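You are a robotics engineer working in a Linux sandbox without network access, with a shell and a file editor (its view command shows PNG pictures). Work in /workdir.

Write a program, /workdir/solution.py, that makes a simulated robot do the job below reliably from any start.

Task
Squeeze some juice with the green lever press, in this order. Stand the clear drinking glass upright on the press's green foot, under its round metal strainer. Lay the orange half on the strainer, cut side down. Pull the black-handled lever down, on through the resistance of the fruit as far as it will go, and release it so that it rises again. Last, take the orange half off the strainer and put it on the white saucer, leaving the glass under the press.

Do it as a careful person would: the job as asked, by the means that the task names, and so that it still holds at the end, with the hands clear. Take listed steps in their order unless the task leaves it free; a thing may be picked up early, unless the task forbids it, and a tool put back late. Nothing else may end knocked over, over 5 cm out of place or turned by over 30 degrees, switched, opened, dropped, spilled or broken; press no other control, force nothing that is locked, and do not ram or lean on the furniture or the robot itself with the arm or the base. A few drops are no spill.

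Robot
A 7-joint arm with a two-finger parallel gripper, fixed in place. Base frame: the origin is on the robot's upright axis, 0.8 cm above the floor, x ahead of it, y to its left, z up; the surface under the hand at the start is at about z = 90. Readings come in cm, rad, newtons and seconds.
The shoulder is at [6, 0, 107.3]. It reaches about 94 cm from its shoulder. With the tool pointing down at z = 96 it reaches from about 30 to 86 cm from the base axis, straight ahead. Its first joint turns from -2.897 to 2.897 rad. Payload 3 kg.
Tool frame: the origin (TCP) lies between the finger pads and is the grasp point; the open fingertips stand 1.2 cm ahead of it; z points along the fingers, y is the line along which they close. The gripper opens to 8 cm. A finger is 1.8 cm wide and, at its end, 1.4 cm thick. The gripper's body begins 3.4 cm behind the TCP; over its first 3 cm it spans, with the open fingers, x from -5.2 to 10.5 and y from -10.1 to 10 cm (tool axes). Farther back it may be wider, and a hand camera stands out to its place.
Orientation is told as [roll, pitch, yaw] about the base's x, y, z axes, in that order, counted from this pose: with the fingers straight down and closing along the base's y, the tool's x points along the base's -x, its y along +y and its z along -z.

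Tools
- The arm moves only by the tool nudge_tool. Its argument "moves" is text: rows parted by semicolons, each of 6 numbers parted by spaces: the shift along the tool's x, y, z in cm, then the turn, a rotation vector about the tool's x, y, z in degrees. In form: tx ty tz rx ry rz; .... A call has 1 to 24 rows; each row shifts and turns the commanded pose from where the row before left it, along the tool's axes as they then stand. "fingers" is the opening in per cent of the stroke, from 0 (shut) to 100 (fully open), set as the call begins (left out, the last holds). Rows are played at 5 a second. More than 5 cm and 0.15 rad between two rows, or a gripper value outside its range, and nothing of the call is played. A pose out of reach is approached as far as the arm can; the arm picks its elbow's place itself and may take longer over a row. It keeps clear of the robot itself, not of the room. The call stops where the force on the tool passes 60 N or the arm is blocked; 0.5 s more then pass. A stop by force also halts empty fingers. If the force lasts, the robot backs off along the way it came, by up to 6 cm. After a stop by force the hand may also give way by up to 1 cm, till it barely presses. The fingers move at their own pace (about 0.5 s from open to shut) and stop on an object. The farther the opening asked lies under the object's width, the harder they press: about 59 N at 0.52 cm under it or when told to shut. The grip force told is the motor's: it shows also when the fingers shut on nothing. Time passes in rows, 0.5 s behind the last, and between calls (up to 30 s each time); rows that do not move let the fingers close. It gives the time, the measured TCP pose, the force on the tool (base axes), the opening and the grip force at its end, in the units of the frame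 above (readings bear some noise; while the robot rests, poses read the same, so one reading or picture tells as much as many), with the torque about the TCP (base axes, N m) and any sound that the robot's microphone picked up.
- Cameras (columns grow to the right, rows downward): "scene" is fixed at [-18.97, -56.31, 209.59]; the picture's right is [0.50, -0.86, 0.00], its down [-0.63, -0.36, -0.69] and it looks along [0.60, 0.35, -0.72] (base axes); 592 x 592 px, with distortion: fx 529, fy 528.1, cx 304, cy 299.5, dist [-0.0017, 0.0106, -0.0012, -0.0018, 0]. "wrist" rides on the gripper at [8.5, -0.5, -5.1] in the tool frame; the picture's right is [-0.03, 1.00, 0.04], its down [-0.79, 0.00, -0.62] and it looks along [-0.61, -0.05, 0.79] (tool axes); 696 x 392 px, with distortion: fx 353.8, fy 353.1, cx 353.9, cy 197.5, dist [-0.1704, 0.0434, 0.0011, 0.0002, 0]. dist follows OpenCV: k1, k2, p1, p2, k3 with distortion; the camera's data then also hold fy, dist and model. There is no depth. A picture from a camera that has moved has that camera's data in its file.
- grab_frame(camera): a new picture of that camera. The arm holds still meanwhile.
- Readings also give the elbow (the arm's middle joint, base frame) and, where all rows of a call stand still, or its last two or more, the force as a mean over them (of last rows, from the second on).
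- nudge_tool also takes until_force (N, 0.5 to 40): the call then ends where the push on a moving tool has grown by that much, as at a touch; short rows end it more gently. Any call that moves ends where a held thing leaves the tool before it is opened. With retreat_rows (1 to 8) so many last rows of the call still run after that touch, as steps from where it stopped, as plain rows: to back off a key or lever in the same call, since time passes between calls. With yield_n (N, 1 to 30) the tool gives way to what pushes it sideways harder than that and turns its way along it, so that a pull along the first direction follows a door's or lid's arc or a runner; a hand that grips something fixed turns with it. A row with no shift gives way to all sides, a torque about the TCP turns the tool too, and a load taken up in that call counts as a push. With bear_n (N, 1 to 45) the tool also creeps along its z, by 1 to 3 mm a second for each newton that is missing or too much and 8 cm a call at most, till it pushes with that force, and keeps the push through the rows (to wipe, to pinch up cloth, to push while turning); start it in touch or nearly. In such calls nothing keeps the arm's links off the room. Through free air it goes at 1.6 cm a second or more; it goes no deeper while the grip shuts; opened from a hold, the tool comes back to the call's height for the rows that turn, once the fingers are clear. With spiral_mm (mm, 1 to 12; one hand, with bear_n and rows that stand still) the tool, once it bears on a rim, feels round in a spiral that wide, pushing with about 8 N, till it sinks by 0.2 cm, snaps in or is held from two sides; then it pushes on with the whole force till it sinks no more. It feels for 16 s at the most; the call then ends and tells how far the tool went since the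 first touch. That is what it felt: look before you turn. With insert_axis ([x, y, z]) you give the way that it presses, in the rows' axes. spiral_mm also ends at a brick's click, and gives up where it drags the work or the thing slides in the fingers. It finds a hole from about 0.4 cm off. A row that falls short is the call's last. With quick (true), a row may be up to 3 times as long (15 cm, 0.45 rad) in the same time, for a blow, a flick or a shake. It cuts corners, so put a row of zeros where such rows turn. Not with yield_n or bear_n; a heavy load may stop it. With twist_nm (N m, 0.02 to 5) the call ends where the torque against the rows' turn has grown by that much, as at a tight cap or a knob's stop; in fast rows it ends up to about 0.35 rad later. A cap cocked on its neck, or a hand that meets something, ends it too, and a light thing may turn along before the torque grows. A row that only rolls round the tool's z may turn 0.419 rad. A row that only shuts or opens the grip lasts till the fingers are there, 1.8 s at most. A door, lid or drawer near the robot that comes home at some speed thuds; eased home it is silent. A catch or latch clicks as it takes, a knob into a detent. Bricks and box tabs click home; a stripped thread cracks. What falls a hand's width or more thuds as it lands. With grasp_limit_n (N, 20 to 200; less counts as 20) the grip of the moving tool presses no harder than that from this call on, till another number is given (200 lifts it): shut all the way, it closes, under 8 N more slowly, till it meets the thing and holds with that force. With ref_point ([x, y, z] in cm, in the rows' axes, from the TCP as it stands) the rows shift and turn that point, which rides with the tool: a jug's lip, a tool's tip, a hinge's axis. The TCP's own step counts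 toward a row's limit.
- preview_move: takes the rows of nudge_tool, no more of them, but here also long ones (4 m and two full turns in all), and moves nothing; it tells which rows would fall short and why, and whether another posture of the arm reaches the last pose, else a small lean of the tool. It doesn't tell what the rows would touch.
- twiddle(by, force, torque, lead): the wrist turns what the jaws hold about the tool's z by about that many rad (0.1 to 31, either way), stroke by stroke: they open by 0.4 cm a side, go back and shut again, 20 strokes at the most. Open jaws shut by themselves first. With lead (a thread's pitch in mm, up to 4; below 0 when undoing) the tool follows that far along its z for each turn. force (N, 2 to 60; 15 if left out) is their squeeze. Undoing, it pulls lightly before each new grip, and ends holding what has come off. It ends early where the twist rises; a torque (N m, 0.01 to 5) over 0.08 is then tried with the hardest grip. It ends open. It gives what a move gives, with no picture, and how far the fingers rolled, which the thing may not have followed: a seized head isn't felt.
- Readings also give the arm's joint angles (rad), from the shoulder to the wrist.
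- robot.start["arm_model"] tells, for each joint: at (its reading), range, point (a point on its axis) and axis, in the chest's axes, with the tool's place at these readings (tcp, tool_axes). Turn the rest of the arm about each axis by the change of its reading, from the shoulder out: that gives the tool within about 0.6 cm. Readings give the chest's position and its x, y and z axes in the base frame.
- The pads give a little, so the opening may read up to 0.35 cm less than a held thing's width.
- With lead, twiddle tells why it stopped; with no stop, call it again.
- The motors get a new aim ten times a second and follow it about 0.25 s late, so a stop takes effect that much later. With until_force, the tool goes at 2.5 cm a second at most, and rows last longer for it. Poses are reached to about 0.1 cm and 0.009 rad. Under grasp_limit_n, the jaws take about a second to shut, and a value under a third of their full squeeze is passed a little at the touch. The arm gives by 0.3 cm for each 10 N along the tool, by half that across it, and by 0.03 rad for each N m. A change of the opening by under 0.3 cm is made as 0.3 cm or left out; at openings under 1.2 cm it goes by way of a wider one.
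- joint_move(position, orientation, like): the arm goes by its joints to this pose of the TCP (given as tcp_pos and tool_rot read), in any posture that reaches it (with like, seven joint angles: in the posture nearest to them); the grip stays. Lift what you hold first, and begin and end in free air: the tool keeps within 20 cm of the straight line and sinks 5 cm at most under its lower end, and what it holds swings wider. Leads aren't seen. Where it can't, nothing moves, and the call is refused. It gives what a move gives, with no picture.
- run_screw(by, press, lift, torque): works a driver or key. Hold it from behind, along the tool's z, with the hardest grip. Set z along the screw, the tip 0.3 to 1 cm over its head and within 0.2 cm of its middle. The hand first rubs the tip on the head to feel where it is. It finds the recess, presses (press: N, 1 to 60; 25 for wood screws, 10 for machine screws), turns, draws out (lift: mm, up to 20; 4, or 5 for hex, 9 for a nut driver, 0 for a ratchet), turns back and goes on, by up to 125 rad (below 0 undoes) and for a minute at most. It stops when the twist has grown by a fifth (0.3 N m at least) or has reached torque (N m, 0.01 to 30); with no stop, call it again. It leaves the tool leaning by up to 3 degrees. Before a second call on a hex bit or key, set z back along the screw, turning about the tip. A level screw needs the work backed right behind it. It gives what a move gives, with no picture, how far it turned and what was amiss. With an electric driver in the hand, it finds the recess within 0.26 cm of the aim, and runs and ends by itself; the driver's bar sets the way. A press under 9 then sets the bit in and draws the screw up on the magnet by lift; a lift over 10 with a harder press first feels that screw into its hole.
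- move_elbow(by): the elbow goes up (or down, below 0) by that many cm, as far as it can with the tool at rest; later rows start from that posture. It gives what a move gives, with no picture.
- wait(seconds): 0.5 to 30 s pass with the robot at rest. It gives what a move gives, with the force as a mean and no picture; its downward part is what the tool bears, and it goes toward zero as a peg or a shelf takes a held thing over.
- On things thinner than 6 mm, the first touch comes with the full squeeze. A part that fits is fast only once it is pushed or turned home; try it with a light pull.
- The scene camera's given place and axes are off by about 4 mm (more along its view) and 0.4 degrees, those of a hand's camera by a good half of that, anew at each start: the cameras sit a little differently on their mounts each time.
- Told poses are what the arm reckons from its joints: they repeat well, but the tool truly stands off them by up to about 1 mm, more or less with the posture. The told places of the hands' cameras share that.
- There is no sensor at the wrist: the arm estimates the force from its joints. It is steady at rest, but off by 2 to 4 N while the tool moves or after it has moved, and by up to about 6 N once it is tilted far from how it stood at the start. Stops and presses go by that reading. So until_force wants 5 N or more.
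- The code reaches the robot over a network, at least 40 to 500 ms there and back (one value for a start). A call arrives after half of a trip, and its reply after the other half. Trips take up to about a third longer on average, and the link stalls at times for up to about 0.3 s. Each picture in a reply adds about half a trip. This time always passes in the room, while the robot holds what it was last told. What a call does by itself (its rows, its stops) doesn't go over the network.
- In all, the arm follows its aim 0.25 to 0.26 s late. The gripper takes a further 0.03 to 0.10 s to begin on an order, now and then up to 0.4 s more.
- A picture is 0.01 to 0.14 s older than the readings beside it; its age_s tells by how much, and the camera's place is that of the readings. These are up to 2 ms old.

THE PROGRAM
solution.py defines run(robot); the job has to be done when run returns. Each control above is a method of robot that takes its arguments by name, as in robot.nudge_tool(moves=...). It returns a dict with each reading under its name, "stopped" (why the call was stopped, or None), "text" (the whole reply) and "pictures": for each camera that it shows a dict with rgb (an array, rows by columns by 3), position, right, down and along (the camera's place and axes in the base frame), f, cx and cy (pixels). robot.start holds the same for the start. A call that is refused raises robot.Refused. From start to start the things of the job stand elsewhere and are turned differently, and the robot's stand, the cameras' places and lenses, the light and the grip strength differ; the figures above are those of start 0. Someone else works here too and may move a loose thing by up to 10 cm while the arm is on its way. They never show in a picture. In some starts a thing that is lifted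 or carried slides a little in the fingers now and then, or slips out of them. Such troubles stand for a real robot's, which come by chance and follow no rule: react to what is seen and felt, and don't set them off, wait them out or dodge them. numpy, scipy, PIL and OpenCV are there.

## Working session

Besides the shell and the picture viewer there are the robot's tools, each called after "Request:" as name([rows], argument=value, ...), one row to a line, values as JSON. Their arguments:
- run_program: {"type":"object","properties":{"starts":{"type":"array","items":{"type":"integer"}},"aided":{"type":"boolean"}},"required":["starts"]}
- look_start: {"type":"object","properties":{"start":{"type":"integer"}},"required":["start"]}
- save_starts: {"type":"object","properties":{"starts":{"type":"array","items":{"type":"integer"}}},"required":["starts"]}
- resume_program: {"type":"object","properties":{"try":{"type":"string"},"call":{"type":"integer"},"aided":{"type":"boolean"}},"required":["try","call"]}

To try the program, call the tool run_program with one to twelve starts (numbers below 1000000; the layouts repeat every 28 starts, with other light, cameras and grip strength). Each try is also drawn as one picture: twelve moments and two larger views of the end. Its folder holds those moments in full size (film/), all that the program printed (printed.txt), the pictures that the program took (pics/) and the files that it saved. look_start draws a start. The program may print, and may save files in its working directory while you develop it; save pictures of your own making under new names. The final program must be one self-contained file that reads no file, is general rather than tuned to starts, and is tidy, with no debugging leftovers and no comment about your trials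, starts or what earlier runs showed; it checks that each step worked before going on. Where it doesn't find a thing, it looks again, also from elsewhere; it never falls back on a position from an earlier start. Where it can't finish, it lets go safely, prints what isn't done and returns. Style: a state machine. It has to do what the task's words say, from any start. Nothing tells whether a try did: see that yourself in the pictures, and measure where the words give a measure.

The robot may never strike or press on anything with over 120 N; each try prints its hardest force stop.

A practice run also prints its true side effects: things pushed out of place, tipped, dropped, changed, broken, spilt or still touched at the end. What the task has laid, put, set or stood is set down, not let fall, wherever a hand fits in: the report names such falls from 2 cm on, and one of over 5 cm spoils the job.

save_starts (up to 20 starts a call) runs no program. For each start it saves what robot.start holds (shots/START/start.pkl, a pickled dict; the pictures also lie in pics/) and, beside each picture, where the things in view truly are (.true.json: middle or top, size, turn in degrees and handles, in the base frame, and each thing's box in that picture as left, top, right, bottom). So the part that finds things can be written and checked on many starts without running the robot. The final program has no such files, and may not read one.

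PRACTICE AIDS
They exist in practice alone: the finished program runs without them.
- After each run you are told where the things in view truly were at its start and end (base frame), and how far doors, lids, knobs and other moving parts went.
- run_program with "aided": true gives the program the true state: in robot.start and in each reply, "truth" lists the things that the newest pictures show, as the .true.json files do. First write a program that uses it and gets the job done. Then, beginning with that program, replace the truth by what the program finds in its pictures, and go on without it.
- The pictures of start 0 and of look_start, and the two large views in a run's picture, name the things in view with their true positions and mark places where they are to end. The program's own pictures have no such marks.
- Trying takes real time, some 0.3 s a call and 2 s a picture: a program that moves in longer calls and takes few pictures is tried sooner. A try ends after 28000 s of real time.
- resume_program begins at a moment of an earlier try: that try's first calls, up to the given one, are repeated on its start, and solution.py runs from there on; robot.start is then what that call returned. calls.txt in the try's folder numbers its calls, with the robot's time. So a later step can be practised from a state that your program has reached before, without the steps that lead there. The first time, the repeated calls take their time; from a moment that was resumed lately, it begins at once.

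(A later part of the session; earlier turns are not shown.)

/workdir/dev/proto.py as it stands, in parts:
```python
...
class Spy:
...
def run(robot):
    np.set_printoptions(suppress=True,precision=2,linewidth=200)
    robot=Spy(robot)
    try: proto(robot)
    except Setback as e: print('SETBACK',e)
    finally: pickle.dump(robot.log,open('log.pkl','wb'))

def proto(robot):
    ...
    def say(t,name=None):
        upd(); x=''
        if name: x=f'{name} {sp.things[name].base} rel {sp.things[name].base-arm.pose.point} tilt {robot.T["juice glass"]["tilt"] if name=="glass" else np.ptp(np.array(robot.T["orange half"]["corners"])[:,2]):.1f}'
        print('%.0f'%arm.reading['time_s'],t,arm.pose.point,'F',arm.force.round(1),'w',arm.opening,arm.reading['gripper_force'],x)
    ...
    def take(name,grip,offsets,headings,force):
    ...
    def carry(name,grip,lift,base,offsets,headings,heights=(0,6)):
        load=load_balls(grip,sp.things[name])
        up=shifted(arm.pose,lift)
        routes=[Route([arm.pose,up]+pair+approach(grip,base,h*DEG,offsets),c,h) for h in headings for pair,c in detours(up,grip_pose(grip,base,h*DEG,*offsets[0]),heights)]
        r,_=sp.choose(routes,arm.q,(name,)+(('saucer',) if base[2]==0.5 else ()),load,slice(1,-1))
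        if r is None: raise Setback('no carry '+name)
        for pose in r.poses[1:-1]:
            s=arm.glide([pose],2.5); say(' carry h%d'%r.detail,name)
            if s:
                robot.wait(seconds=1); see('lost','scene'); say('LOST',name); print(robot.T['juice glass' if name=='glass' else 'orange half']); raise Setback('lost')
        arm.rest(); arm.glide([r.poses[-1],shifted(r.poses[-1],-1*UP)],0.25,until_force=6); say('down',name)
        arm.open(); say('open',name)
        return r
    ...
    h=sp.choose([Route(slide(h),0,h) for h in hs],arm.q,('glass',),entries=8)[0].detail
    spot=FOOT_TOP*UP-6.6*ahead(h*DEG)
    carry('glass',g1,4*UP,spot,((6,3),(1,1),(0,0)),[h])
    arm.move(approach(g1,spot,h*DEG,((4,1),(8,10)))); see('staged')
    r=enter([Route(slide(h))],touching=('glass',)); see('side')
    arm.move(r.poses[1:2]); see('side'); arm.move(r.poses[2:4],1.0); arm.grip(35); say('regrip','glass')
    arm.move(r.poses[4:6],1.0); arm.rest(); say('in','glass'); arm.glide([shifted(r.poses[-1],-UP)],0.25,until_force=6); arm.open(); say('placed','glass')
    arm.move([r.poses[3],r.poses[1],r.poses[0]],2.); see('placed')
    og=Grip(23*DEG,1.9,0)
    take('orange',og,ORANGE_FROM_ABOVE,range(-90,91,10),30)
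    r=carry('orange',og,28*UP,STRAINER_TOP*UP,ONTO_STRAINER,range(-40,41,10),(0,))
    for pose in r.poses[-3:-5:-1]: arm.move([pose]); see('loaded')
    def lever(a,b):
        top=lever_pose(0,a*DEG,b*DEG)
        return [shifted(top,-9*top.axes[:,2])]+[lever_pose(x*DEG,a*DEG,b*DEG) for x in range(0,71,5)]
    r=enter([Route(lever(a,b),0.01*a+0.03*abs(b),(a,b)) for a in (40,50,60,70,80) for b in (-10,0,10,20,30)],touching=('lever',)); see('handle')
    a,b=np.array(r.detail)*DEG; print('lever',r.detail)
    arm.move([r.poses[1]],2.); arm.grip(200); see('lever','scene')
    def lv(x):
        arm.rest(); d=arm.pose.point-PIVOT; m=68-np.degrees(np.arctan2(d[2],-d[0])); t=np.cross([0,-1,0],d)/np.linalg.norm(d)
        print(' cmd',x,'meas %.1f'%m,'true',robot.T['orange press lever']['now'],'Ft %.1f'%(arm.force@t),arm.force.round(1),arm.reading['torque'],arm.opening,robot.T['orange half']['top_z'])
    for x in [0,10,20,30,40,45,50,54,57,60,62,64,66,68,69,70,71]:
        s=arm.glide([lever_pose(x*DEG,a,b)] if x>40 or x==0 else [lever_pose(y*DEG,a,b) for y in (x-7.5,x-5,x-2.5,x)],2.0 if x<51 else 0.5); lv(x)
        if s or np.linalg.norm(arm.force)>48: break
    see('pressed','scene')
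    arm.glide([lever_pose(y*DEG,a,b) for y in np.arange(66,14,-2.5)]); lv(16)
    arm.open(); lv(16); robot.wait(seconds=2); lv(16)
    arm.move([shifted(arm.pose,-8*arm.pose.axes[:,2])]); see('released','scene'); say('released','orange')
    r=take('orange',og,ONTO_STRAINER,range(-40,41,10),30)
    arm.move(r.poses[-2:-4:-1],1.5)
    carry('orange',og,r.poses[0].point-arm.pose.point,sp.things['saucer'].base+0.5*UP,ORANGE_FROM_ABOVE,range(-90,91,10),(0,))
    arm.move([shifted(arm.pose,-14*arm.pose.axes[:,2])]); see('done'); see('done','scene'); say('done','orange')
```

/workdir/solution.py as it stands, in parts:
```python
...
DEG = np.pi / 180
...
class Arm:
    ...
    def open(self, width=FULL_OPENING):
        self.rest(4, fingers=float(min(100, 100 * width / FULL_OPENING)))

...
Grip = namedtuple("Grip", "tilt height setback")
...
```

View /workdir/runs/008_start22/film.png

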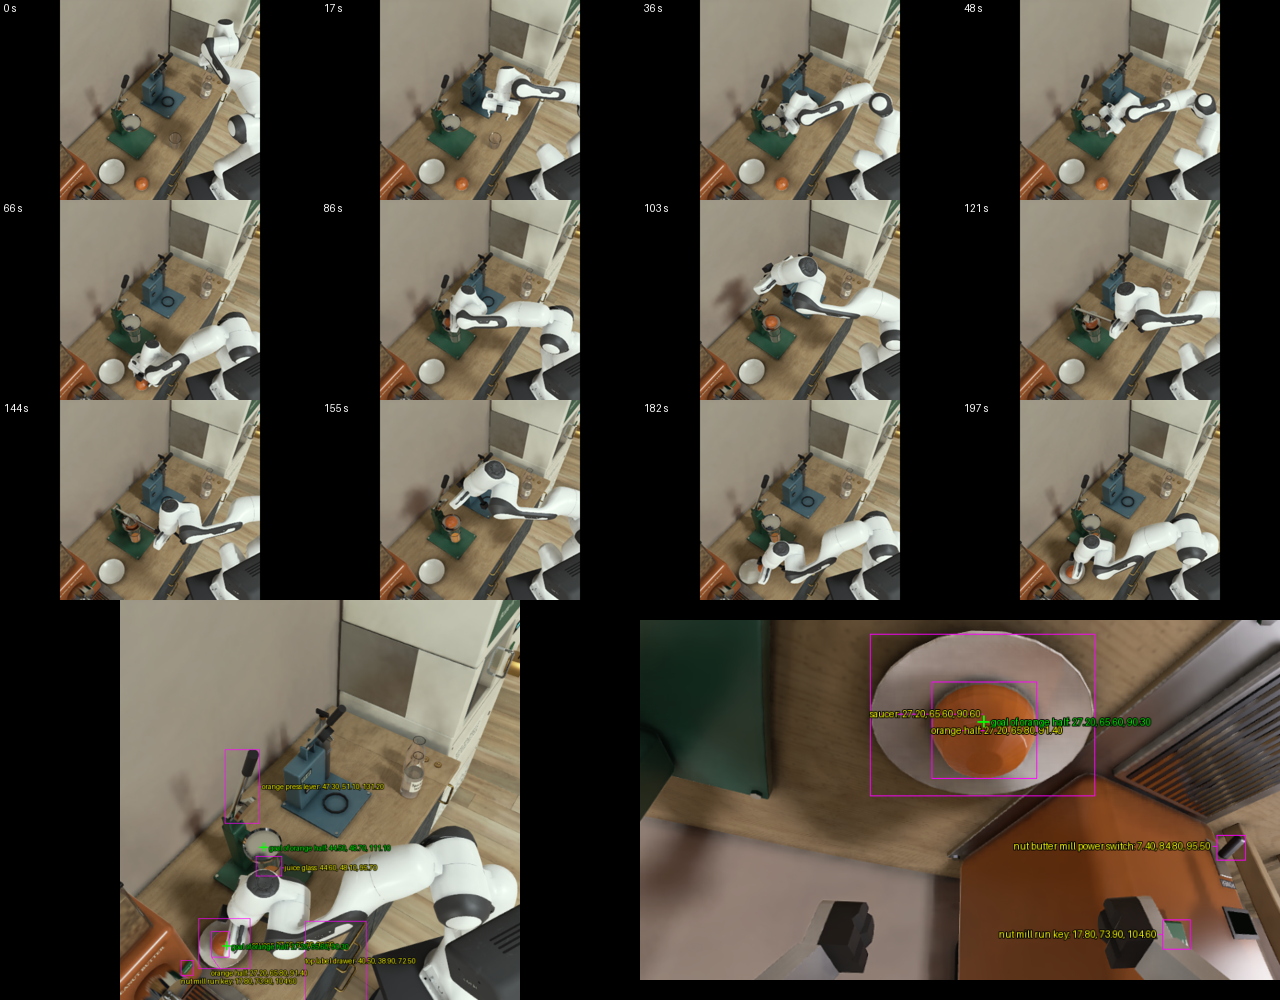

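```bash
cd /workdir && python3 - <<'E'
s=open('dev/proto.py').read()
s=s.replace("    robot=Spy(robot)\n","    robot=Spy(robot)\n    import sys; sys.stdout=open('out.txt','w',buffering=1)\n")
s=s.replace("og=Grip(23*DEG,1.9,0)","og=Grip(23*DEG,2.05,0)")
s=s.replace("arm.open(); say('open',name)","arm.open(8 if name=='glass' else 7); say('open',name)")
s=s.replace("[0,10,20,30,40,45,50,54,57,60,62,64,66,68,69,70,71]","[0,10,20,30,40,45,50,54,57,60,62,64,66,68,69,70,70.5,71,71.5,72,72.5,73,73.5,74]").replace("np.linalg.norm(arm.force)>48","np.linalg.norm(arm.force)>52")
s=s.replace("    r=take('orange',og,ONTO","    arm.open(); r=take('orange',og,ONTO")
open('dev/proto.py','w').write(s)
E
cat src/{00_head,10_kin,20_space,30_arm,40_routes}.py dev/proto.py > solution.py
```

```text
(no output)
```

Request:
run_program(starts=[0,1,2,3,5,6,8,10,11,12,15,18], aided=true)

```text
start 0: the program ran to its end; ended at 76 s after 54 calls; force stops 1, the hardest at 98 N; side effects: orange half is still touched; orange press lever was not taken as far as it goes; picture: runs/009_start0/film.png
truly, at the start (base frame, cm): juice glass middle [37.1, -52.0, 94.4], turned -179.0 degrees; foot of the orange press top [55.8, -15.1, 90.6], turned 174.0 degrees; orange half middle [36.4, 7.7, 90.6]; press strainer top [55.8, -15.1, 110.7], turned 174.0 degrees; orange press lever middle [59.4, -15.4, 130.8], turned to -0.0 degrees (shut 0.0, open 68.0); saucer middle [64.3, 8.3, 90.2], turned -91.0 degrees; nut hopper lid middle [68.4, 27.9, 143.8], turned to -0.0 degrees (shut 0.0, open 100.0); nut mill run key middle [55.2, 21.7, 104.2], slid to -0.0 (shut 0.0, open 0.4); nut butter mill power switch middle [55.8, 36.7, 95.1], turned to -25.0 degrees (shut -25.0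, open 25.0)
truly, at the end (base frame, cm): juice glass middle [60.3, -18.0, 95.8], turned -87.0 degrees; foot of the orange press top [55.8, -15.1, 90.6], turned 174.0 degrees; orange half middle [36.4, 7.7, 90.6]; press strainer top [55.8, -15.1, 110.7], turned 174.0 degrees; orange press lever middle [59.4, -15.4, 130.8], turned to -0.0 degrees (shut 0.0, open 68.0); saucer middle [64.3, 8.3, 90.2], turned -91.0 degrees; nut mill run key middle [55.2, 21.7, 104.2], slid to -0.0 (shut 0.0, open 0.4); nut butter jar middle [35.9, 41.1, 93.7], turned -140.0 degrees; nut butter jar lid middle [35.9, 41.1, 97.9], turned -140.0 degrees; nut butter mill power switch middle [55.8, 36.7, 95.1], turned to -25.0 degrees (shut -25.0, open 25.0); top label drawer middle [45.9, -19.1, 72.1], slid to 0.0 (shut 0.0, open 40.0)
truly, parts that move: orange press lever turns from 0 (shut) to 68 (open) degrees: -0 at the start, -0 to -0 on the way, -0 at the end; nut hopper lid turns from 0 (shut) to 100 (open) degrees: -0 at the start, -0 to -0 on the way, -0 at the end; nut mill run key slides from 0 (shut) to 4 (open) mm: -0 at the start, -0 to -0 on the way, -0 at the end; nut butter mill power switch turns from -25 (shut) to 25 (open) degrees: -25 at the start, -25 to -25 on the way, -25 at the end; carbonator clamp lever turns from 0 (shut) to 60 (open) degrees: 0 at the start, 0 to 0 on the way, 0 at the end; gas key slides from 0 (shut) to 4 (open) mm: -0 at the start, -0 to -0 on the way, -0 at the end; gas cylinder valve turns from 0 (shut) to 90 (open) degrees: 0 at the start, 0 to 0 on the way, 0 at the end; top label drawer slides from 0 (shut) to 400 (open) mm: 0 at the start, 0 to 0 on the way, 0 at the end

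start 1: the program ran to its end; ended at 27 s after 21 calls; force stops 0; side effects: orange press lever was not taken as far as it goes; the hand isn't clear of juice glass; picture: runs/009_start1/film.png
truly, at the start (base frame, cm): juice glass middle [41.1, -6.6, 94.4], turned 96.0 degrees; foot of the orange press top [59.3, 19.8, 90.6], turned 178.0 degrees; orange half middle [38.1, 40.9, 90.6]; press strainer top [59.3, 19.8, 110.7], turned 178.0 degrees; orange press lever middle [63.0, 19.7, 130.8], turned to -0.0 degrees (shut 0.0, open 68.0); saucer middle [61.9, 36.3, 90.2], turned -178.0 degrees; carbonator clamp lever middle [62.2, -18.3, 124.4], turned to 0.0 degrees (shut 0.0, open 60.0); gas cylinder valve middle [69.1, -27.5, 120.9], turned to 0.0 degrees (shut 0.0, open 90.0); gas key middle [65.2, -11.9, 100.2], slid to -0.0 (shut 0.0, open 0.4)
truly, at the end (base frame, cm): juice glass middle [41.1, -6.7, 94.4], turned 94.0 degrees; foot of the orange press top [59.3, 19.8, 90.6], turned 178.0 degrees; orange half middle [38.1, 40.9, 90.6]; press strainer top [59.3, 19.8, 110.7], turned 178.0 degrees; orange press lever middle [63.0, 19.7, 130.8], turned to -0.0 degrees (shut 0.0, open 68.0); saucer middle [61.9, 36.3, 90.2], turned -178.0 degrees; gas key middle [65.2, -11.9, 100.2], slid to -0.0 (shut 0.0, open 0.4); table water bottle middle [35.1, -34.2, 99.2], turned -130.0 degrees; carbonator clamp lever middle [62.2, -18.3, 124.4], turned to 0.0 degrees (shut 0.0, open 60.0); top label drawer middle [49.8, 15.0, 72.1], slid to 0.0 (shut 0.0, open 40.0); gas cylinder valve middle [69.1, -27.5, 120.9], turned to 0.0 degrees (shut 0.0, open 90.0); farm milk bottle middle [41.0, -48.8, 97.7], turned -92.0 degrees
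truly, parts that move: orange press lever turns from 0 (shut) to 68 (open) degrees: -0 at the start, -0 to -0 on the way, -0 at the end; carbonator clamp lever turns from 0 (shut) to 60 (open) degrees: 0 at the start, 0 to 0 on the way, 0 at the end; gas cylinder valve turns from 0 (shut) to 90 (open) degrees: 0 at the start, 0 to 0 on the way, 0 at the end; gas key slides from 0 (shut) to 4 (open) mm: -0 at the start, -0 to -0 on the way, -0 at the end; nut mill run key slides from 0 (shut) to 4 (open) mm: -0 at the start, -0 to -0 on the way, -0 at the end; top label drawer slides from 0 (shut) to 400 (open) mm: 0 at the start, 0 to 0 on the way, 0 at the end

start 2: the program ran to its end; ended at 143 s after 111 calls; force stops 1, the hardest at 104 N; side effects: orange half is still touched; orange half was dropped, not set down; picture: runs/009_start2/film.png
truly, at the start (base frame, cm): juice glass middle [55.0, 28.2, 95.6], turned -79.0 degrees; foot of the orange press top [41.6, 40.6, 91.8], turned -128.0 degrees; orange half middle [14.0, 36.6, 91.8]; press strainer top [41.6, 40.6, 111.9], turned -128.0 degrees; orange press lever middle [43.9, 43.5, 131.9], turned to -0.0 degrees (shut 0.0, open 68.0); saucer middle [38.4, 62.9, 91.4], turned 152.0 degrees; carbonator clamp lever middle [73.9, 20.2, 125.5], turned to 0.0 degrees (shut 0.0, open 60.0); table water bottle middle [71.6, -12.2, 100.4], turned -40.0 degrees; gas cylinder valve middle [85.4, 20.2, 122.0], turned to 0.0 degrees (shut 0.0, open 90.0); farm milk bottle middle [85.6, -15.0, 98.9], turned -38.0 degrees
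truly, at the end (base frame, cm): juice glass middle [42.0, 40.0, 97.0], turned -29.0 degrees; orange half middle [11.7, 13.1, 75.4]; press strainer top [41.6, 40.6, 111.9], turned -128.0 degrees; orange press lever middle [43.9, 43.5, 131.9], turned to -0.0 degrees (shut 0.0, open 68.0); saucer middle [38.4, 62.9, 91.4], turned 152.0 degrees
truly, parts that move: orange press lever turns from 0 (shut) to 68 (open) degrees: -0 at the start, -0 to 67.6 on the way, -0 at the end; carbonator clamp lever turns from 0 (shut) to 60 (open) degrees: 0 at the start, 0 to 0 on the way, 0 at the end; gas cylinder valve turns from 0 (shut) to 90 (open) degrees: 0 at the start, 0 to 0 on the way, 0 at the end; gas key slides from 0 (shut) to 4 (open) mm: -0 at the start, -0 to -0 on the way, -0 at the end; nut mill run key slides from 0 (shut) to 4 (open) mm: -0 at the start, -0 to -0 on the way, -0 at the end; top label drawer slides from 0 (shut) to 400 (open) mm: 0 at the start, 0 to 0 on the way, 0 at the end; nut butter mill power switch turns from -25 (shut) to 25 (open) degrees: -25 at the start, -25 to -25 on the way, -25 at the end; nut hopper lid turns from 0 (shut) to 100 (open) degrees: -0 at the start, -0 to -0 on the way, -0 at the end

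start 3: the program ran to its end; ended at 185 s after 134 calls; force stops 0; side effects: orange half is still touched; picture: runs/009_start3/film.png
truly, at the start (base frame, cm): juice glass middle [45.6, 11.4, 94.4], turned 6.0 degrees; foot of the orange press top [37.4, 50.5, 90.6], turned -139.0 degrees; orange half middle [8.7, 52.0, 90.6]; press strainer top [37.4, 50.5, 110.7], turned -139.0 degrees; orange press lever middle [40.1, 52.8, 130.8], turned to -0.0 degrees (shut 0.0, open 68.0); saucer middle [27.0, 65.5, 90.2], turned -140.0 degrees; carbonator clamp lever middle [65.1, 24.3, 124.3], turned to 0.0 degrees (shut 0.0, open 60.0); gas cylinder valve middle [76.4, 22.1, 120.8], turned to 0.0 degrees (shut 0.0, open 90.0); table water bottle middle [66.7, -1.6, 99.2], turned -35.0 degrees; farm milk bottle middle [70.0, -12.5, 97.7], turned -49.0 degrees
truly, at the end (base frame, cm): juice glass middle [37.6, 49.9, 95.8], turned 26.0 degrees; foot of the orange press top [37.4, 50.5, 90.6], turned -139.0 degrees; orange half middle [22.5, 62.6, 103.9]; orange press lever middle [40.1, 52.8, 130.8], turned to -0.0 degrees (shut 0.0, open 68.0); saucer middle [27.1, 65.6, 90.2], turned -140.0 degrees; top label drawer middle [33.5, 40.5, 72.1], slid to 0.0 (shut 0.0, open 40.0)
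truly, parts that move: orange press lever turns from 0 (shut) to 68 (open) degrees: -0 at the start, -0 to 65.1 on the way, -0 at the end; carbonator clamp lever turns from 0 (shut) to 60 (open) degrees: 0 at the start, 0 to 0 on the way, 0 at the end; gas cylinder valve turns from 0 (shut) to 90 (open) degrees: 0 at the start, 0 to 0 on the way, 0 at the end; gas key slides from 0 (shut) to 4 (open) mm: -0 at the start, -0 to -0 on the way, -0 at the end; nut mill run key slides from 0 (shut) to 4 (open) mm: -0 at the start, -0 to -0 on the way, -0 at the end; top label drawer slides from 0 (shut) to 400 (open) mm: 0 at the start, 0 to 0 on the way, 0 at the end; nut butter mill power switch turns from -25 (shut) to 25 (open) degrees: -25 at the start, -25 to -25 on the way, -25 at the end; nut hopper lid turns from 0 (shut) to 100 (open) degrees: -0 at the start, -0 to -0 on the way, -0 at the end

start 5: the program ran to its end; ended at 172 s after 122 calls; force stops 0; side effects: orange half was dropped, not set down; picture: runs/009_start5/film.png
truly, at the start (base frame, cm): juice glass middle [39.2, -12.8, 95.1], turned -105.0 degrees; foot of the orange press top [58.9, 12.6, 91.8], turned -178.0 degrees; orange half middle [35.8, 30.7, 91.8]; press strainer top [58.9, 12.6, 111.9], turned -178.0 degrees; orange press lever middle [62.5, 12.7, 132.0], turned to -0.0 degrees (shut 0.0, open 68.0); saucer middle [71.1, 35.6, 91.4], turned -155.0 degrees; carbonator clamp lever middle [64.4, -25.2, 125.5], turned to 0.0 degrees (shut 0.0, open 60.0); gas cylinder valve middle [71.8, -33.9, 122.1], turned to 0.0 degrees (shut 0.0, open 90.0); gas key middle [66.9, -18.6, 101.4], slid to -0.0 (shut 0.0, open 0.4); table water bottle middle [41.8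, -40.0, 100.4], turned -37.0 degrees
truly, at the end (base frame, cm): juice glass middle [58.7, 12.1, 96.5], turned -126.0 degrees; foot of the orange press top [58.9, 12.6, 91.8], turned -178.0 degrees; orange half middle [79.9, 4.4, 92.6]; press strainer top [58.9, 12.6, 111.9], turned -178.0 degrees; orange press lever middle [62.5, 12.7, 132.0], turned to -0.0 degrees (shut 0.0, open 68.0); saucer middle [71.1, 35.6, 91.4], turned -155.0 degrees
truly, parts that move: orange press lever turns from 0 (shut) to 68 (open) degrees: -0 at the start, -0 to 68 on the way, -0 at the end; carbonator clamp lever turns from 0 (shut) to 60 (open) degrees: 0 at the start, 0 to 0 on the way, 0 at the end; gas cylinder valve turns from 0 (shut) to 90 (open) degrees: 0 at the start, 0 to 0 on the way, 0 at the end; gas key slides from 0 (shut) to 4 (open) mm: -0 at the start, -0 to -0 on the way, -0 at the end; nut mill run key slides from 0 (shut) to 4 (open) mm: -0 at the start, -0 to -0 on the way, -0 at the end; top label drawer slides from 0 (shut) to 400 (open) mm: 0 at the start, 0 to 0 on the way, 0 at the end; nut butter mill power switch turns from -25 (shut) to 25 (open) degrees: -25 at the start, -25 to -25 on the way, -25 at the end

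start 6: the program ran to its end; ended at 211 s after 157 calls; force stops 0; side effects: orange half is still touched; picture: runs/009_start6/film.png
truly, at the start (base frame, cm): juice glass middle [44.4, 8.4, 94.7], turned -24.0 degrees; foot of the orange press top [53.3, 32.7, 91.2], turned -142.0 degrees; orange half middle [23.7, 36.3, 91.2]; press strainer top [53.3, 32.7, 111.3], turned -142.0 degrees; orange press lever middle [56.2, 35.0, 131.4], turned to -0.0 degrees (shut 0.0, open 68.0); saucer middle [33.9, 22.3, 90.8], turned 32.0 degrees; carbonator clamp lever middle [79.9, 5.3, 125.0], turned to 0.0 degrees (shut 0.0, open 60.0); gas cylinder valve middle [91.0, 2.6, 121.5], turned to 0.0 degrees (shut 0.0, open 90.0); gas key middle [78.1, 12.1, 100.8], slid to -0.0 (shut 0.0, open 0.4)
truly, at the end (base frame, cm): juice glass middle [53.3, 32.1, 96.1], turned -44.0 degrees; foot of the orange press top [53.3, 32.7, 91.2], turned -142.0 degrees; orange half middle [37.2, 16.7, 105.4]; press strainer top [53.3, 32.7, 111.3], turned -142.0 degrees; orange press lever middle [56.2, 35.0, 131.4], turned to -0.0 degrees (shut 0.0, open 68.0); saucer middle [34.8, 21.8, 90.8], turned 33.0 degrees; gas key middle [78.1, 12.1, 100.8], slid to -0.0 (shut 0.0, open 0.4); nut mill run key middle [27.4, 58.8, 104.8], slid to -0.0 (shut 0.0, open 0.4)
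truly, parts that move: orange press lever turns from 0 (shut) to 68 (open) degrees: -0 at the start, -0 to 68 on the way, -0 at the end; carbonator clamp lever turns from 0 (shut) to 60 (open) degrees: 0 at the start, 0 to 0 on the way, 0 at the end; gas cylinder valve turns from 0 (shut) to 90 (open) degrees: 0 at the start, 0 to 0 on the way, 0 at the end; gas key slides from 0 (shut) to 4 (open) mm: -0 at the start, -0 to -0 on the way, -0 at the end; nut mill run key slides from 0 (shut) to 4 (open) mm: -0 at the start, -0 to -0 on the way, -0 at the end; nut hopper lid turns from 0 (shut) to 100 (open) degrees: -0 at the start, -0 to -0 on the way, -0 at the end; nut butter mill power switch turns from -25 (shut) to 25 (open) degrees: -25 at the start, -25 to -25 on the way, -25 at the end; top label drawer slides from 0 (shut) to 400 (open) mm: 0 at the start, 0 to 0 on the way, 0 at the end

start 8: the program ran to its end; ended at 185 s after 136 calls; force stops 1, the hardest at 85 N; side effects: orange half is still touched; picture: runs/009_start8/film.png
truly, at the start (base frame, cm): juice glass middle [51.4, 10.8, 96.2], turned -135.0 degrees; foot of the orange press top [54.6, 31.3, 92.3], turned -179.0 degrees; orange half middle [31.8, 50.5, 92.3]; press strainer top [54.6, 31.3, 112.4], turned -179.0 degrees; orange press lever middle [58.2, 31.3, 132.5], turned to -0.0 degrees (shut 0.0, open 68.0); saucer middle [58.3, 54.3, 91.9], turned 40.0 degrees; carbonator clamp lever middle [59.2, -6.7, 126.0], turned to 0.0 degrees (shut 0.0, open 60.0); gas cylinder valve middle [66.4, -15.6, 122.6], turned to 0.0 degrees (shut 0.0, open 90.0); gas key middle [61.9, -0.1, 101.9], slid to -0.0 (shut 0.0, open 0.4)
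truly, at the end (base frame, cm): juice glass middle [54.4, 30.8, 97.6], turned -65.0 degrees; orange half middle [53.6, 51.4, 105.5]; press strainer top [54.6, 31.3, 112.4], turned -179.0 degrees; orange press lever middle [58.2, 31.3, 132.5], turned to -0.0 degrees (shut 0.0, open 68.0); saucer middle [58.3, 54.3, 91.9], turned 40.0 degrees; nut mill run key middle [49.7, 67.7, 105.9], slid to -0.0 (shut 0.0, open 0.4); nut butter mill power switch middle [48.6, 82.7, 96.8], turned to -25.0 degrees (shut -25.0, open 25.0); top label drawer middle [45.3, 26.1, 73.8], slid to 0.0 (shut 0.0, open 40.0)
truly, parts that move: orange press lever turns from 0 (shut) to 68 (open) degrees: -0 at the start, -0 to 65.2 on the way, -0 at the end; carbonator clamp lever turns from 0 (shut) to 60 (open) degrees: 0 at the start, 0 to 0 on the way, 0 at the end; gas cylinder valve turns from 0 (shut) to 90 (open) degrees: 0 at the start, 0 to 0 on the way, 0 at the end; gas key slides from 0 (shut) to 4 (open) mm: -0 at the start, -0 to -0 on the way, -0 at the end; nut mill run key slides from 0 (shut) to 4 (open) mm: -0 at the start, -0 to -0 on the way, -0 at the end; top label drawer slides from 0 (shut) to 400 (open) mm: 0 at the start, 0 to 0 on the way, 0 at the end; nut hopper lid turns from 0 (shut) to 100 (open) degrees: -0 at the start, -0 to -0 on the way, -0 at the end; nut butter mill power switch turns from -25 (shut) to 25 (open) degrees: -25 at the start, -25 to -25 on the way, -25 at the end

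start 10: the program ran to its end; ended at 195 s after 124 calls; force stops 0; side effects: orange half on the floor; orange half was dropped, not set down; picture: runs/009_start10/film.png
truly, at the start (base frame, cm): juice glass middle [45.1, -12.2, 95.7], turned 49.0 degrees; foot of the orange press top [63.1, 7.7, 92.4], turned -180.0 degrees; orange half middle [41.7, 26.7, 92.4]; press strainer top [63.1, 7.7, 112.5], turned -180.0 degrees; orange press lever middle [66.8, 7.7, 132.6], turned to -0.0 degrees (shut 0.0, open 68.0); saucer middle [62.5, 24.2, 92.0], turned 62.0 degrees; carbonator clamp lever middle [67.2, -30.3, 126.1], turned to 0.0 degrees (shut 0.0, open 60.0)
truly, at the end (base frame, cm): juice glass middle [62.9, 7.0, 97.1], turned 39.0 degrees; foot of the orange press top [63.1, 7.7, 92.4], turned -180.0 degrees; press strainer top [63.1, 7.7, 112.5], turned -180.0 degrees; orange press lever middle [66.8, 7.7, 132.6], turned to -0.0 degrees (shut 0.0, open 68.0); saucer middle [62.5, 24.2, 92.0], turned 62.0 degrees
truly, parts that move: orange press lever turns from 0 (shut) to 68 (open) degrees: -0 at the start, -0 to 68 on the way, -0 at the end; carbonator clamp lever turns from 0 (shut) to 60 (open) degrees: 0 at the start, 0 to 0 on the way, 0 at the end; gas key slides from 0 (shut) to 4 (open) mm: -0 at the start, -0 to -0 on the way, -0 at the end; nut mill run key slides from 0 (shut) to 4 (open) mm: -0 at the start, -0 to -0 on the way, -0 at the end; gas cylinder valve turns from 0 (shut) to 90 (open) degrees: 0 at the start, 0 to 0 on the way, 0 at the end; top label drawer slides from 0 (shut) to 400 (open) mm: 0 at the start, 0 to 0 on the way, 0 at the end; nut butter mill power switch turns from -25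 (shut) to 25 (open) degrees: -25 at the start, -25 to -25 on the way, -25 at the end

start 11: the program ran to its end; ended at 87 s after 67 calls; force stops 0; side effects: orange half on the floor; orange half was dropped, not set down; orange press lever was not taken as far as it goes; the hand isn't clear of orange press lever; picture: runs/009_start11/film.png
truly, at the start (base frame, cm): juice glass middle [63.1, 41.4, 95.5], turned 38.0 degrees; foot of the orange press top [32.3, 65.1, 92.2], turned -89.0 degrees; orange half middle [12.2, 43.9, 92.2]; press strainer top [32.3, 65.1, 112.3], turned -89.0 degrees; orange press lever middle [32.2, 68.7, 132.4], turned to -0.0 degrees (shut 0.0, open 68.0); saucer middle [13.1, 70.7, 91.8], turned -83.0 degrees
truly, at the end (base frame, cm): juice glass middle [32.7, 64.7, 96.9], turned 77.0 degrees; orange half middle [29.8, 47.6, 119.8]; press strainer top [32.3, 65.1, 112.3], turned -89.0 degrees; orange press lever middle [32.2, 68.7, 132.4], turned to -0.0 degrees (shut 0.0, open 68.0); saucer middle [13.1, 70.7, 91.8], turned -83.0 degrees
truly, parts that move: orange press lever turns from 0 (shut) to 68 (open) degrees: -0 at the start, -0 to -0 on the way, -0 at the end; nut mill run key slides from 0 (shut) to 4 (open) mm: -0 at the start, -0 to -0 on the way, -0 at the end; carbonator clamp lever turns from 0 (shut) to 60 (open) degrees: 0 at the start, 0 to 0 on the way, 0 at the end; gas key slides from 0 (shut) to 4 (open) mm: -0 at the start, -0 to -0 on the way, -0 at the end; gas cylinder valve turns from 0 (shut) to 90 (open) degrees: 0 at the start, 0 to 0 on the way, 0 at the end; top label drawer slides from 0 (shut) to 400 (open) mm: 0 at the start, 0 to 0 on the way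, 0 at the end; nut butter mill power switch turns from -25 (shut) to 25 (open) degrees: -25 at the start, -25 to -25 on the way, -25 at the end; nut hopper lid turns from 0 (shut) to 100 (open) degrees: -0 at the start, -0 to -0 on the way, -0 at the end

start 12: the program ran to its end; ended at 30 s after 24 calls; force stops 0; side effects: orange press lever was not taken as far as it goes; the hand isn't clear of juice glass; juice glass was let fall 3 cm into its place; picture: runs/009_start12/film.png
truly, at the start (base frame, cm): juice glass middle [30.7, 23.5, 96.1], turned 146.0 degrees; foot of the orange press top [53.1, 33.3, 92.4], turned -180.0 degrees; orange half middle [32.2, 52.6, 92.4]; press strainer top [53.1, 33.3, 112.5], turned -180.0 degrees; orange press lever middle [56.7, 33.4, 132.5], turned to -0.0 degrees (shut 0.0, open 68.0); saucer middle [29.7, 39.6, 91.9], turned 4.0 degrees; carbonator clamp lever middle [57.3, -4.6, 126.1], turned to 0.0 degrees (shut 0.0, open 60.0); gas cylinder valve middle [64.4, -13.6, 122.6], turned to 0.0 degrees (shut 0.0, open 90.0); gas key middle [60.0, 1.9, 102.0], slid to -0.0 (shut 0.0, open 0.4)
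truly, at the end (base frame, cm): juice glass middle [31.5, 22.3, 96.1], turned 111.0 degrees; foot of the orange press top [53.1, 33.3, 92.4], turned -180.0 degrees; orange half middle [32.2, 52.6, 92.4]; press strainer top [53.1, 33.3, 112.5], turned -180.0 degrees; orange press lever middle [56.7, 33.4, 132.5], turned to -0.0 degrees (shut 0.0, open 68.0); saucer middle [29.7, 39.6, 91.9], turned 4.0 degrees; top label drawer middle [43.7, 28.3, 73.9], slid to 0.0 (shut 0.0, open 40.0); gas key middle [60.0, 1.9, 102.0], slid to -0.0 (shut 0.0, open 0.4); table water bottle middle [33.3, -20.3, 101.0], turned -141.0 degrees; carbonator clamp lever middle [57.3, -4.6, 126.1], turned to 0.0 degrees (shut 0.0, open 60.0)
truly, parts that move: orange press lever turns from 0 (shut) to 68 (open) degrees: -0 at the start, -0 to -0 on the way, -0 at the end; carbonator clamp lever turns from 0 (shut) to 60 (open) degrees: 0 at the start, 0 to 0 on the way, 0 at the end; gas cylinder valve turns from 0 (shut) to 90 (open) degrees: 0 at the start, 0 to 0 on the way, 0 at the end; gas key slides from 0 (shut) to 4 (open) mm: -0 at the start, -0 to -0 on the way, -0 at the end; nut mill run key slides from 0 (shut) to 4 (open) mm: -0 at the start, -0 to -0 on the way, -0 at the end; top label drawer slides from 0 (shut) to 400 (open) mm: 0 at the start, 0 to 0 on the way, 0 at the end

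start 15: the program ran to its end; ended at 151 s after 121 calls; force stops 0; side effects: orange half on the floor; orange half was dropped, not set down; picture: runs/009_start15/film.png
truly, at the start (base frame, cm): juice glass middle [56.5, 36.2, 94.9], turned 27.0 degrees; foot of the orange press top [41.1, 44.9, 91.7], turned -138.0 degrees; orange half middle [11.7, 46.4, 91.7]; press strainer top [41.1, 44.9, 111.8], turned -138.0 degrees; orange press lever middle [43.8, 47.3, 131.9], turned to -0.0 degrees (shut 0.0, open 68.0); saucer middle [21.3, 37.2, 91.3], turned -137.0 degrees; carbonator clamp lever middle [69.5, 19.3, 125.4], turned to 0.0 degrees (shut 0.0, open 60.0); table water bottle middle [70.0, -5.8, 100.3], turned -93.0 degrees; gas cylinder valve middle [80.8, 17.4, 121.9], turned to 0.0 degrees (shut 0.0, open 90.0); farm milk bottle middle [75.1, -17.4, 98.8], turned -48.0 degrees
truly, at the end (base frame, cm): juice glass middle [51.6, 45.5, 96.3], turned 56.0 degrees; foot of the orange press top [41.1, 44.9, 91.7], turned -138.0 degrees; press strainer top [41.1, 44.9, 111.8], turned -138.0 degrees; orange press lever middle [43.8, 47.3, 131.9], turned to -0.0 degrees (shut 0.0, open 68.0); saucer middle [21.3, 37.2, 91.3], turned -137.0 degrees
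truly, parts that move: orange press lever turns from 0 (shut) to 68 (open) degrees: -0 at the start, -0 to 68 on the way, -0 at the end; carbonator clamp lever turns from 0 (shut) to 60 (open) degrees: 0 at the start, 0 to 0 on the way, 0 at the end; gas cylinder valve turns from 0 (shut) to 90 (open) degrees: 0 at the start, 0 to 0 on the way, 0 at the end; gas key slides from 0 (shut) to 4 (open) mm: -0 at the start, -0 to -0 on the way, -0 at the end; nut mill run key slides from 0 (shut) to 4 (open) mm: -0 at the start, -0 to -0 on the way, -0 at the end; nut butter mill power switch turns from -25 (shut) to 25 (open) degrees: -25 at the start, -25 to -25 on the way, -25 at the end; nut hopper lid turns from 0 (shut) to 100 (open) degrees: -0 at the start, -0 to -0 on the way, -0 at the end

start 18: the program ran to its end; ended at 153 s after 123 calls; force stops 0; side effects: orange half on the floor; orange half was dropped, not set down; picture: runs/009_start18/film.png
truly, at the start (base frame, cm): juice glass middle [41.7, 27.0, 94.2], turned 111.0 degrees; foot of the orange press top [58.4, 38.3, 90.9], turned 174.0 degrees; orange half middle [38.4, 60.8, 90.9]; press strainer top [58.4, 38.3, 111.0], turned 174.0 degrees; orange press lever middle [62.0, 37.9, 131.0], turned to -0.0 degrees (shut 0.0, open 68.0); saucer middle [59.5, 60.4, 90.4], turned 62.0 degrees; carbonator clamp lever middle [58.1, 0.1, 124.6], turned to 0.0 degrees (shut 0.0, open 60.0); gas cylinder valve middle [64.2, -9.7, 121.1], turned to 0.0 degrees (shut 0.0, open 90.0); gas key middle [61.7, 6.2, 100.5], slid to -0.0 (shut 0.0, open 0.4)
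truly, at the end (base frame, cm): juice glass middle [58.0, 38.8, 95.6], turned 70.0 degrees; press strainer top [58.4, 38.3, 111.0], turned 174.0 degrees; orange press lever middle [62.0, 37.9, 131.0], turned to -0.0 degrees (shut 0.0, open 68.0); saucer middle [59.5, 60.4, 90.4], turned 62.0 degrees
truly, parts that move: orange press lever turns from 0 (shut) to 68 (open) degrees: -0 at the start, -0 to 68 on the way, -0 at the end; carbonator clamp lever turns from 0 (shut) to 60 (open) degrees: 0 at the start, 0 to 0 on the way, 0 at the end; gas cylinder valve turns from 0 (shut) to 90 (open) degrees: 0 at the start, 0 to 0 on the way, 0 at the end; gas key slides from 0 (shut) to 4 (open) mm: -0 at the start, -0 to -0 on the way, -0 at the end; nut mill run key slides from 0 (shut) to 4 (open) mm: -0 at the start, -0 to -0 on the way, -0 at the end; top label drawer slides from 0 (shut) to 400 (open) mm: 0 at the start, 0 to 0 on the way, 0 at the end; nut butter mill power switch turns from -25 (shut) to 25 (open) degrees: -25 at the start, -25 to -25 on the way, -25 at the end; nut hopper lid turns from 0 (shut) to 100 (open) degrees: -0 at the start, -0 to -0 on the way, -0 at the end
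```

```bash
cd /workdir; for d in runs/0{09,1?,20}_*; do echo "== $d"; grep -E "MOVED|LOST|STOP|SETBACK|^out|name" $d/out.txt | cut -c1-220; grep -E "cmd (7|69)" $d/out.txt | tail -1; done
```

```text
== runs/009_start0
out [ -6.71 -13.42   0.  ]
   STOP nudge_tool 52.2 stopped in row 1: the force on the tool passed its limit at 98 N (the readings are from after the stop); the commanded pose is now the measured one
SETBACK no carry orange
== runs/009_start1
out [ 6.12  6.12 12.25]
   STOP nudge_tool 25.0 stopped in row 2: the held thing left the tool; the commanded pose is now the measured one
25 LOST [-17.29 -27.42  12.45] F [-1.5  3.1  2. ] w 5.26 0.1 glass [-17.26 -27.12   0.  ] rel [  0.03   0.3  -12.45] tilt 0.0
{'name': 'juice glass', 'centre': [41.1, -6.7, 94.4], 'size': [6.7, 6.3, 10.4], 'yaw': 94.0, 'tilt': 0, 'foot_top_z': [89.2, 99.6]}
SETBACK lost
== runs/009_start10
out [  6.12 -12.25   6.12]
SETBACK no route
 cmd 72.5 meas 68.6 true 68.0 Ft -52.6 [-21.8  -8.2  52.4] [0.54, -0.1, 0.18] 2.49 4.6
== runs/009_start11
   STOP nudge_tool 86.7 stopped in row 5: the held thing left the tool; the commanded pose is now the measured one
SETBACK stopped in row 5: the held thing left the tool; the commanded pose is now the measured one
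== runs/009_start12
out [10.61 10.61  0.  ]
   STOP nudge_tool 28.5 stopped in row 1: the held thing left the tool; the commanded pose is now the measured one
28 LOST [-22.08 -10.29  12.38] F [2.1 0.1 0.1] w 4.71 0.2 glass [-21.6 -11.   -0. ] rel [  0.48  -0.71 -12.38] tilt 0.0
{'name': 'juice glass', 'centre': [31.5, 22.3, 96.1], 'size': [6.9, 6.6, 10.2], 'yaw': 111.0, 'tilt': 0, 'foot_top_z': [91.0, 101.1]}
SETBACK lost
== runs/009_start15
SETBACK no route
 cmd 72 meas 68.0 true 68.0 Ft -55.0 [-3.6 -3.4 55. ] [-0.17, -0.07, 0.26] 2.46 3.9
== runs/009_start18
out [ 6.71 13.42  0.  ]
SETBACK no route
 cmd 72 meas 68.2 true 68.0 Ft -51.6 [-5.9 -9.2 51.6] [-0.71, -0.27, -0.19] 2.48 3.0
== runs/009_start2
   STOP nudge_tool 127.3 stopped in row 2: the held thing left the tool; the commanded pose is now the measured one
   STOP nudge_tool 131.8 stopped in row 13: the force on the tool passed its limit at 104 N (the readings are from after the stop); the commanded pose is now the measured one
SETBACK no route
 cmd 70 meas 69.8 true 66.8 Ft -2.8 [2.2 0.4 2.9] [0.0, -0.03, 0.05] 0.0 77.6
== runs/009_start3
 cmd 69 meas 65.1 true 65.1 Ft -53.2 [-2.2 -5.5 53.4] [0.0, -0.22, -0.15] 2.48 113.8
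== runs/009_start5
out [-8.66  8.66  8.66]
SETBACK no route
 cmd 72 meas 68.5 true 68.0 Ft -49.8 [-12.6 -13.9  49.7] [1.11, 0.22, 0.03] 2.48 94.0
== runs/009_start6
   STOP nudge_tool 164.4 stopped in row 16: the arm was blocked (hand on something outside); the commanded pose is now the measured one
 cmd 74 meas 71.0 true 68.0 Ft -48.6 [-26.4  -1.3  47.3] [-0.22, -0.1, 0.0] 0.0 95.1
== runs/009_start8
out [ 0.   10.61 10.61]
   STOP nudge_tool 136.4 stopped in row 2: the held thing left the tool; the commanded pose is now the measured one
   STOP nudge_tool 141.2 stopped in row 13: the force on the tool passed its limit at 85 N (the readings are from after the stop); the commanded pose is now the measured one
 cmd 69 meas 66.5 true 63.5 Ft -11.2 [-0.4  0.8 11.2] [-0.26, 0.21, -0.11] 0.0 115.9
== runs/01?_*
== runs/020_*grep: runs/01?_*/out.txt: No such file or directory
grep: runs/01?_*/out.txt: No such file or directory
grep: runs/020_*/out.txt: No such file or directory
grep: runs/020_*/out.txt: No such file or directory
```

```bash
cd /workdir && cat > /tmp/l.py <<'E'
import re,sys
for s in sys.argv[1:]:
    out=[]
    for l in open(f'runs/009_start{s}/out.txt'):
        if l.startswith('lever'): out.append(l.strip())
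        if 'SOUND' in l: out.append('THUD')
        m=re.match(r' cmd (\S+) meas (\S+) true (\S+) Ft (\S+) \[(.*?)\] \[.*\] (\S+) (\S+)',l)
        if m and float(m[1])>=60: out.append(f'{m[1]}:{m[2]}/{m[3]} F{-float(m[4]):.0f} x{float(m[5].split()[0]):.0f} w{m[6][:3]} z{m[7]}')
    print(s,' | '.join(out[:13]))
E
python3 /tmp/l.py 2 3 5 6 8 10 15 18; for s in 0 15; do grep -E "glass|STOP" runs/009_start$s/out.txt | tail -6 | cut -c1-150; done
```

```text
2 THUD | lever (50, 0) | 60:59.9/59.1 F6 x-5 w2.4 z77.6 | 62:61.9/61.0 F5 x-7 w2.4 z77.6 | 64:63.9/63.0 F5 x-6 w2.4 z77.6 | THUD | 66:65.9/64.8 F4 x-5 w2.4 z77.6 | 68:68.0/66.7 F4 x-5 w2.4 z77.6 | 69:69.0/67.5 F3 x-5 w2.4 z77.6 | 70:69.8/66.8 F3 x2 w0.0 z77.6
3 lever (50, 0) | 60:58.1/58.1 F24 x4 w2.4 z114.3 | 62:60.0/60.0 F25 x5 w2.4 z114.3 | 64:62.1/62.0 F26 x2 w2.4 z114.3 | 66:63.3/63.3 F35 x0 w2.4 z114.2 | 68:64.5/64.4 F47 x-1 w2.4 z113.9 | THUD | 69:65.1/65.1 F53 x-2 w2.4 z113.8
5 lever (50, 0) | THUD | THUD | 60:58.6/58.3 F19 x-1 w2.4 z94.0 | 62:60.6/60.3 F19 x-2 w2.4 z94.0 | 64:62.5/62.2 F19 x-5 w2.4 z94.0 | 66:64.6/64.3 F20 x-4 w2.4 z94.0 | THUD | 68:66.6/66.1 F19 x-5 w2.4 z94.0 | 69:67.6/67.1 F19 x-8 w2.4 z94.0 | 70:68.5/68.0 F22 x-8 w2.4 z94.0 | 70.5:68.5/68.0 F29 x-8 w2.4 z94.0 | 71:68.5/68.0 F36 x-9 w2.4 z94.0
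6 lever (50, 0) | THUD | THUD | 60:58.4/57.3 F22 x-12 w2.4 z95.1 | 62:60.4/59.2 F23 x-12 w2.4 z95.1 | 64:62.3/58.9 F24 x-14 w0.1 z95.1 | 66:64.3/60.9 F25 x-20 w0.1 z95.1 | 68:66.2/62.8 F26 x-24 w0.1 z95.1 | 69:67.3/64.0 F26 x-24 w0.1 z95.1 | THUD | 70:68.4/65.2 F26 x-22 w0.0 z95.1 | 70.5:68.9/65.8 F26 x-21 w0.0 z95.1 | 71:69.4/66.4 F26 x-22 w0.0 z95.1
8 lever (50, 0) | 60:59.3/59.2 F8 x-1 w2.4 z116.0 | 62:61.4/61.3 F8 x-2 w2.4 z116.0 | 64:63.1/63.0 F12 x-1 w2.4 z116.0 | 66:64.2/64.2 F22 x-2 w2.4 z115.8 | THUD | 68:65.5/65.2 F32 x-3 w2.4 z115.7 | 69:66.5/63.5 F11 x-0 w0.0 z115.9
10 lever (50, 0) | THUD | THUD | 60:57.6/57.2 F32 x-2 w2.4 z4.6 | 62:59.5/59.1 F33 x-5 w2.4 z4.6 | 64:61.5/61.1 F33 x-10 w2.4 z4.6 | 66:63.5/63.0 F32 x-11 w2.4 z4.6 | THUD | 68:65.5/65.0 F34 x-13 w2.4 z4.6 | 69:66.5/66.0 F32 x-14 w2.4 z4.6 | 70:67.4/66.9 F32 x-13 w2.4 z4.6 | 70.5:68.1/67.5 F33 x-14 w2.4 z4.6 | 71:68.5/68.0 F34 x-17 w2.4 z4.6
15 lever (50, 0) | THUD | THUD | 60:59.0/59.1 F12 x6 w2.4 z3.9 | 62:61.0/61.1 F11 x4 w2.4 z3.9 | 64:63.1/63.2 F12 x4 w2.4 z3.9 | THUD | 66:65.1/65.1 F13 x4 w2.4 z3.9 | 68:67.0/67.0 F12 x0 w2.4 z3.9 | 69:68.0/68.0 F13 x0 w2.4 z3.9 | 70:68.0/68.0 F26 x-1 w2.4 z3.9 | 70.5:68.0/68.0 F35 x-2 w2.4 z3.9 | 71:68.0/68.0 F42 x-3 w2.4 z3.9
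18 lever (50, 0) | THUD | THUD | 60:58.0/57.8 F24 x1 w2.4 z3.0 | 62:60.0/59.8 F26 x-0 w2.4 z3.0 | 64:61.9/61.8 F27 x-1 w2.4 z3.0 | 66:63.9/63.7 F26 x-3 w2.4 z3.0 | THUD | 68:65.8/65.7 F28 x-3 w2.4 z3.0 | 69:66.9/66.8 F28 x-4 w2.4 z3.0 | 70:67.9/67.8 F28 x-6 w2.4 z3.0 | 70.5:68.2/68.0 F32 x-5 w2.4 z3.0 | 71:68.2/68.0 F38 x-6 w2.4 z3.0
31 down [-2.41 -6.57  9.95] F [-2.   0.7  0.8] w 6.38 35.2 glass [-2.26 -6.27  1.5 ] rel [ 0.15  0.3  -8.45] tilt 0.0
32 open [-2.41 -6.57  9.94] F [-1.9  0.7  0.5] w 7.96 0.0 glass [-2.26 -6.27  1.4 ] rel [ 0.15  0.3  -8.54] tilt 0.0
46 regrip [-2.51 -6.74 10.11] F [-1.9  3.8 -0.3] w 0.0 0.0 glass [ 3.23 -2.98  1.4 ] rel [ 5.74  3.76 -8.71] tilt 0.0
49 in [-0.46 -1.19 10.75] F [-1.7  3.3 -0.5] w 0.0 0.1 glass [ 4.24 -2.07  1.4 ] rel [ 4.7  -0.87 -9.35] tilt 0.0
   STOP nudge_tool 52.2 stopped in row 1: the force on the tool passed its limit at 98 N (the readings are from after the stop); the commanded pose is
52 placed [-2.4  -1.24  9.07] F [-2.2  1.8  0.8] w 5.06 0.2 glass [ 4.93 -2.9   1.5 ] rel [ 7.33 -1.66 -7.57] tilt 2.0
27  carry h60 [-4.11 -7.01  9.86] F [-1.6 -0.2 -2.6] w 6.63 34.8 glass [-3.7  -6.5   2.35] rel [ 0.41  0.52 -7.51] tilt 2.0
30 down [-3.56 -6.15  8.95] F [-1.2 -0.6  0.5] w 6.63 34.7 glass [-3.18 -5.62  1.45] rel [ 0.38  0.53 -7.5 ] tilt 2.0
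31 open [-3.56 -6.15  8.94] F [-1.1 -0.6 -0.5] w 8.0 0.1 glass [-3.18 -5.62  1.35] rel [ 0.38  0.53 -7.59] tilt 0.0
42 regrip [-3.69 -6.3   9.2 ] F [-2.6 -0.1  0.1] w 0.0 0.0 glass [ 4.34 -4.45  1.35] rel [ 8.03  1.85 -7.85] tilt 0.0
45 in [-0.68 -1.15  9.83] F [-2.3 -0.6 -1.4] w 0.0 0.2 glass [ 4.47 -4.3   1.35] rel [ 5.16 -3.15 -8.48] tilt 0.0
48 placed [-0.67 -1.13  9.77] F [-2.3 -1.4 -0.2] w 8.0 0.0 glass [ 8.2  -6.58  1.35] rel [ 8.87 -5.45 -8.42] tilt 0.0
```

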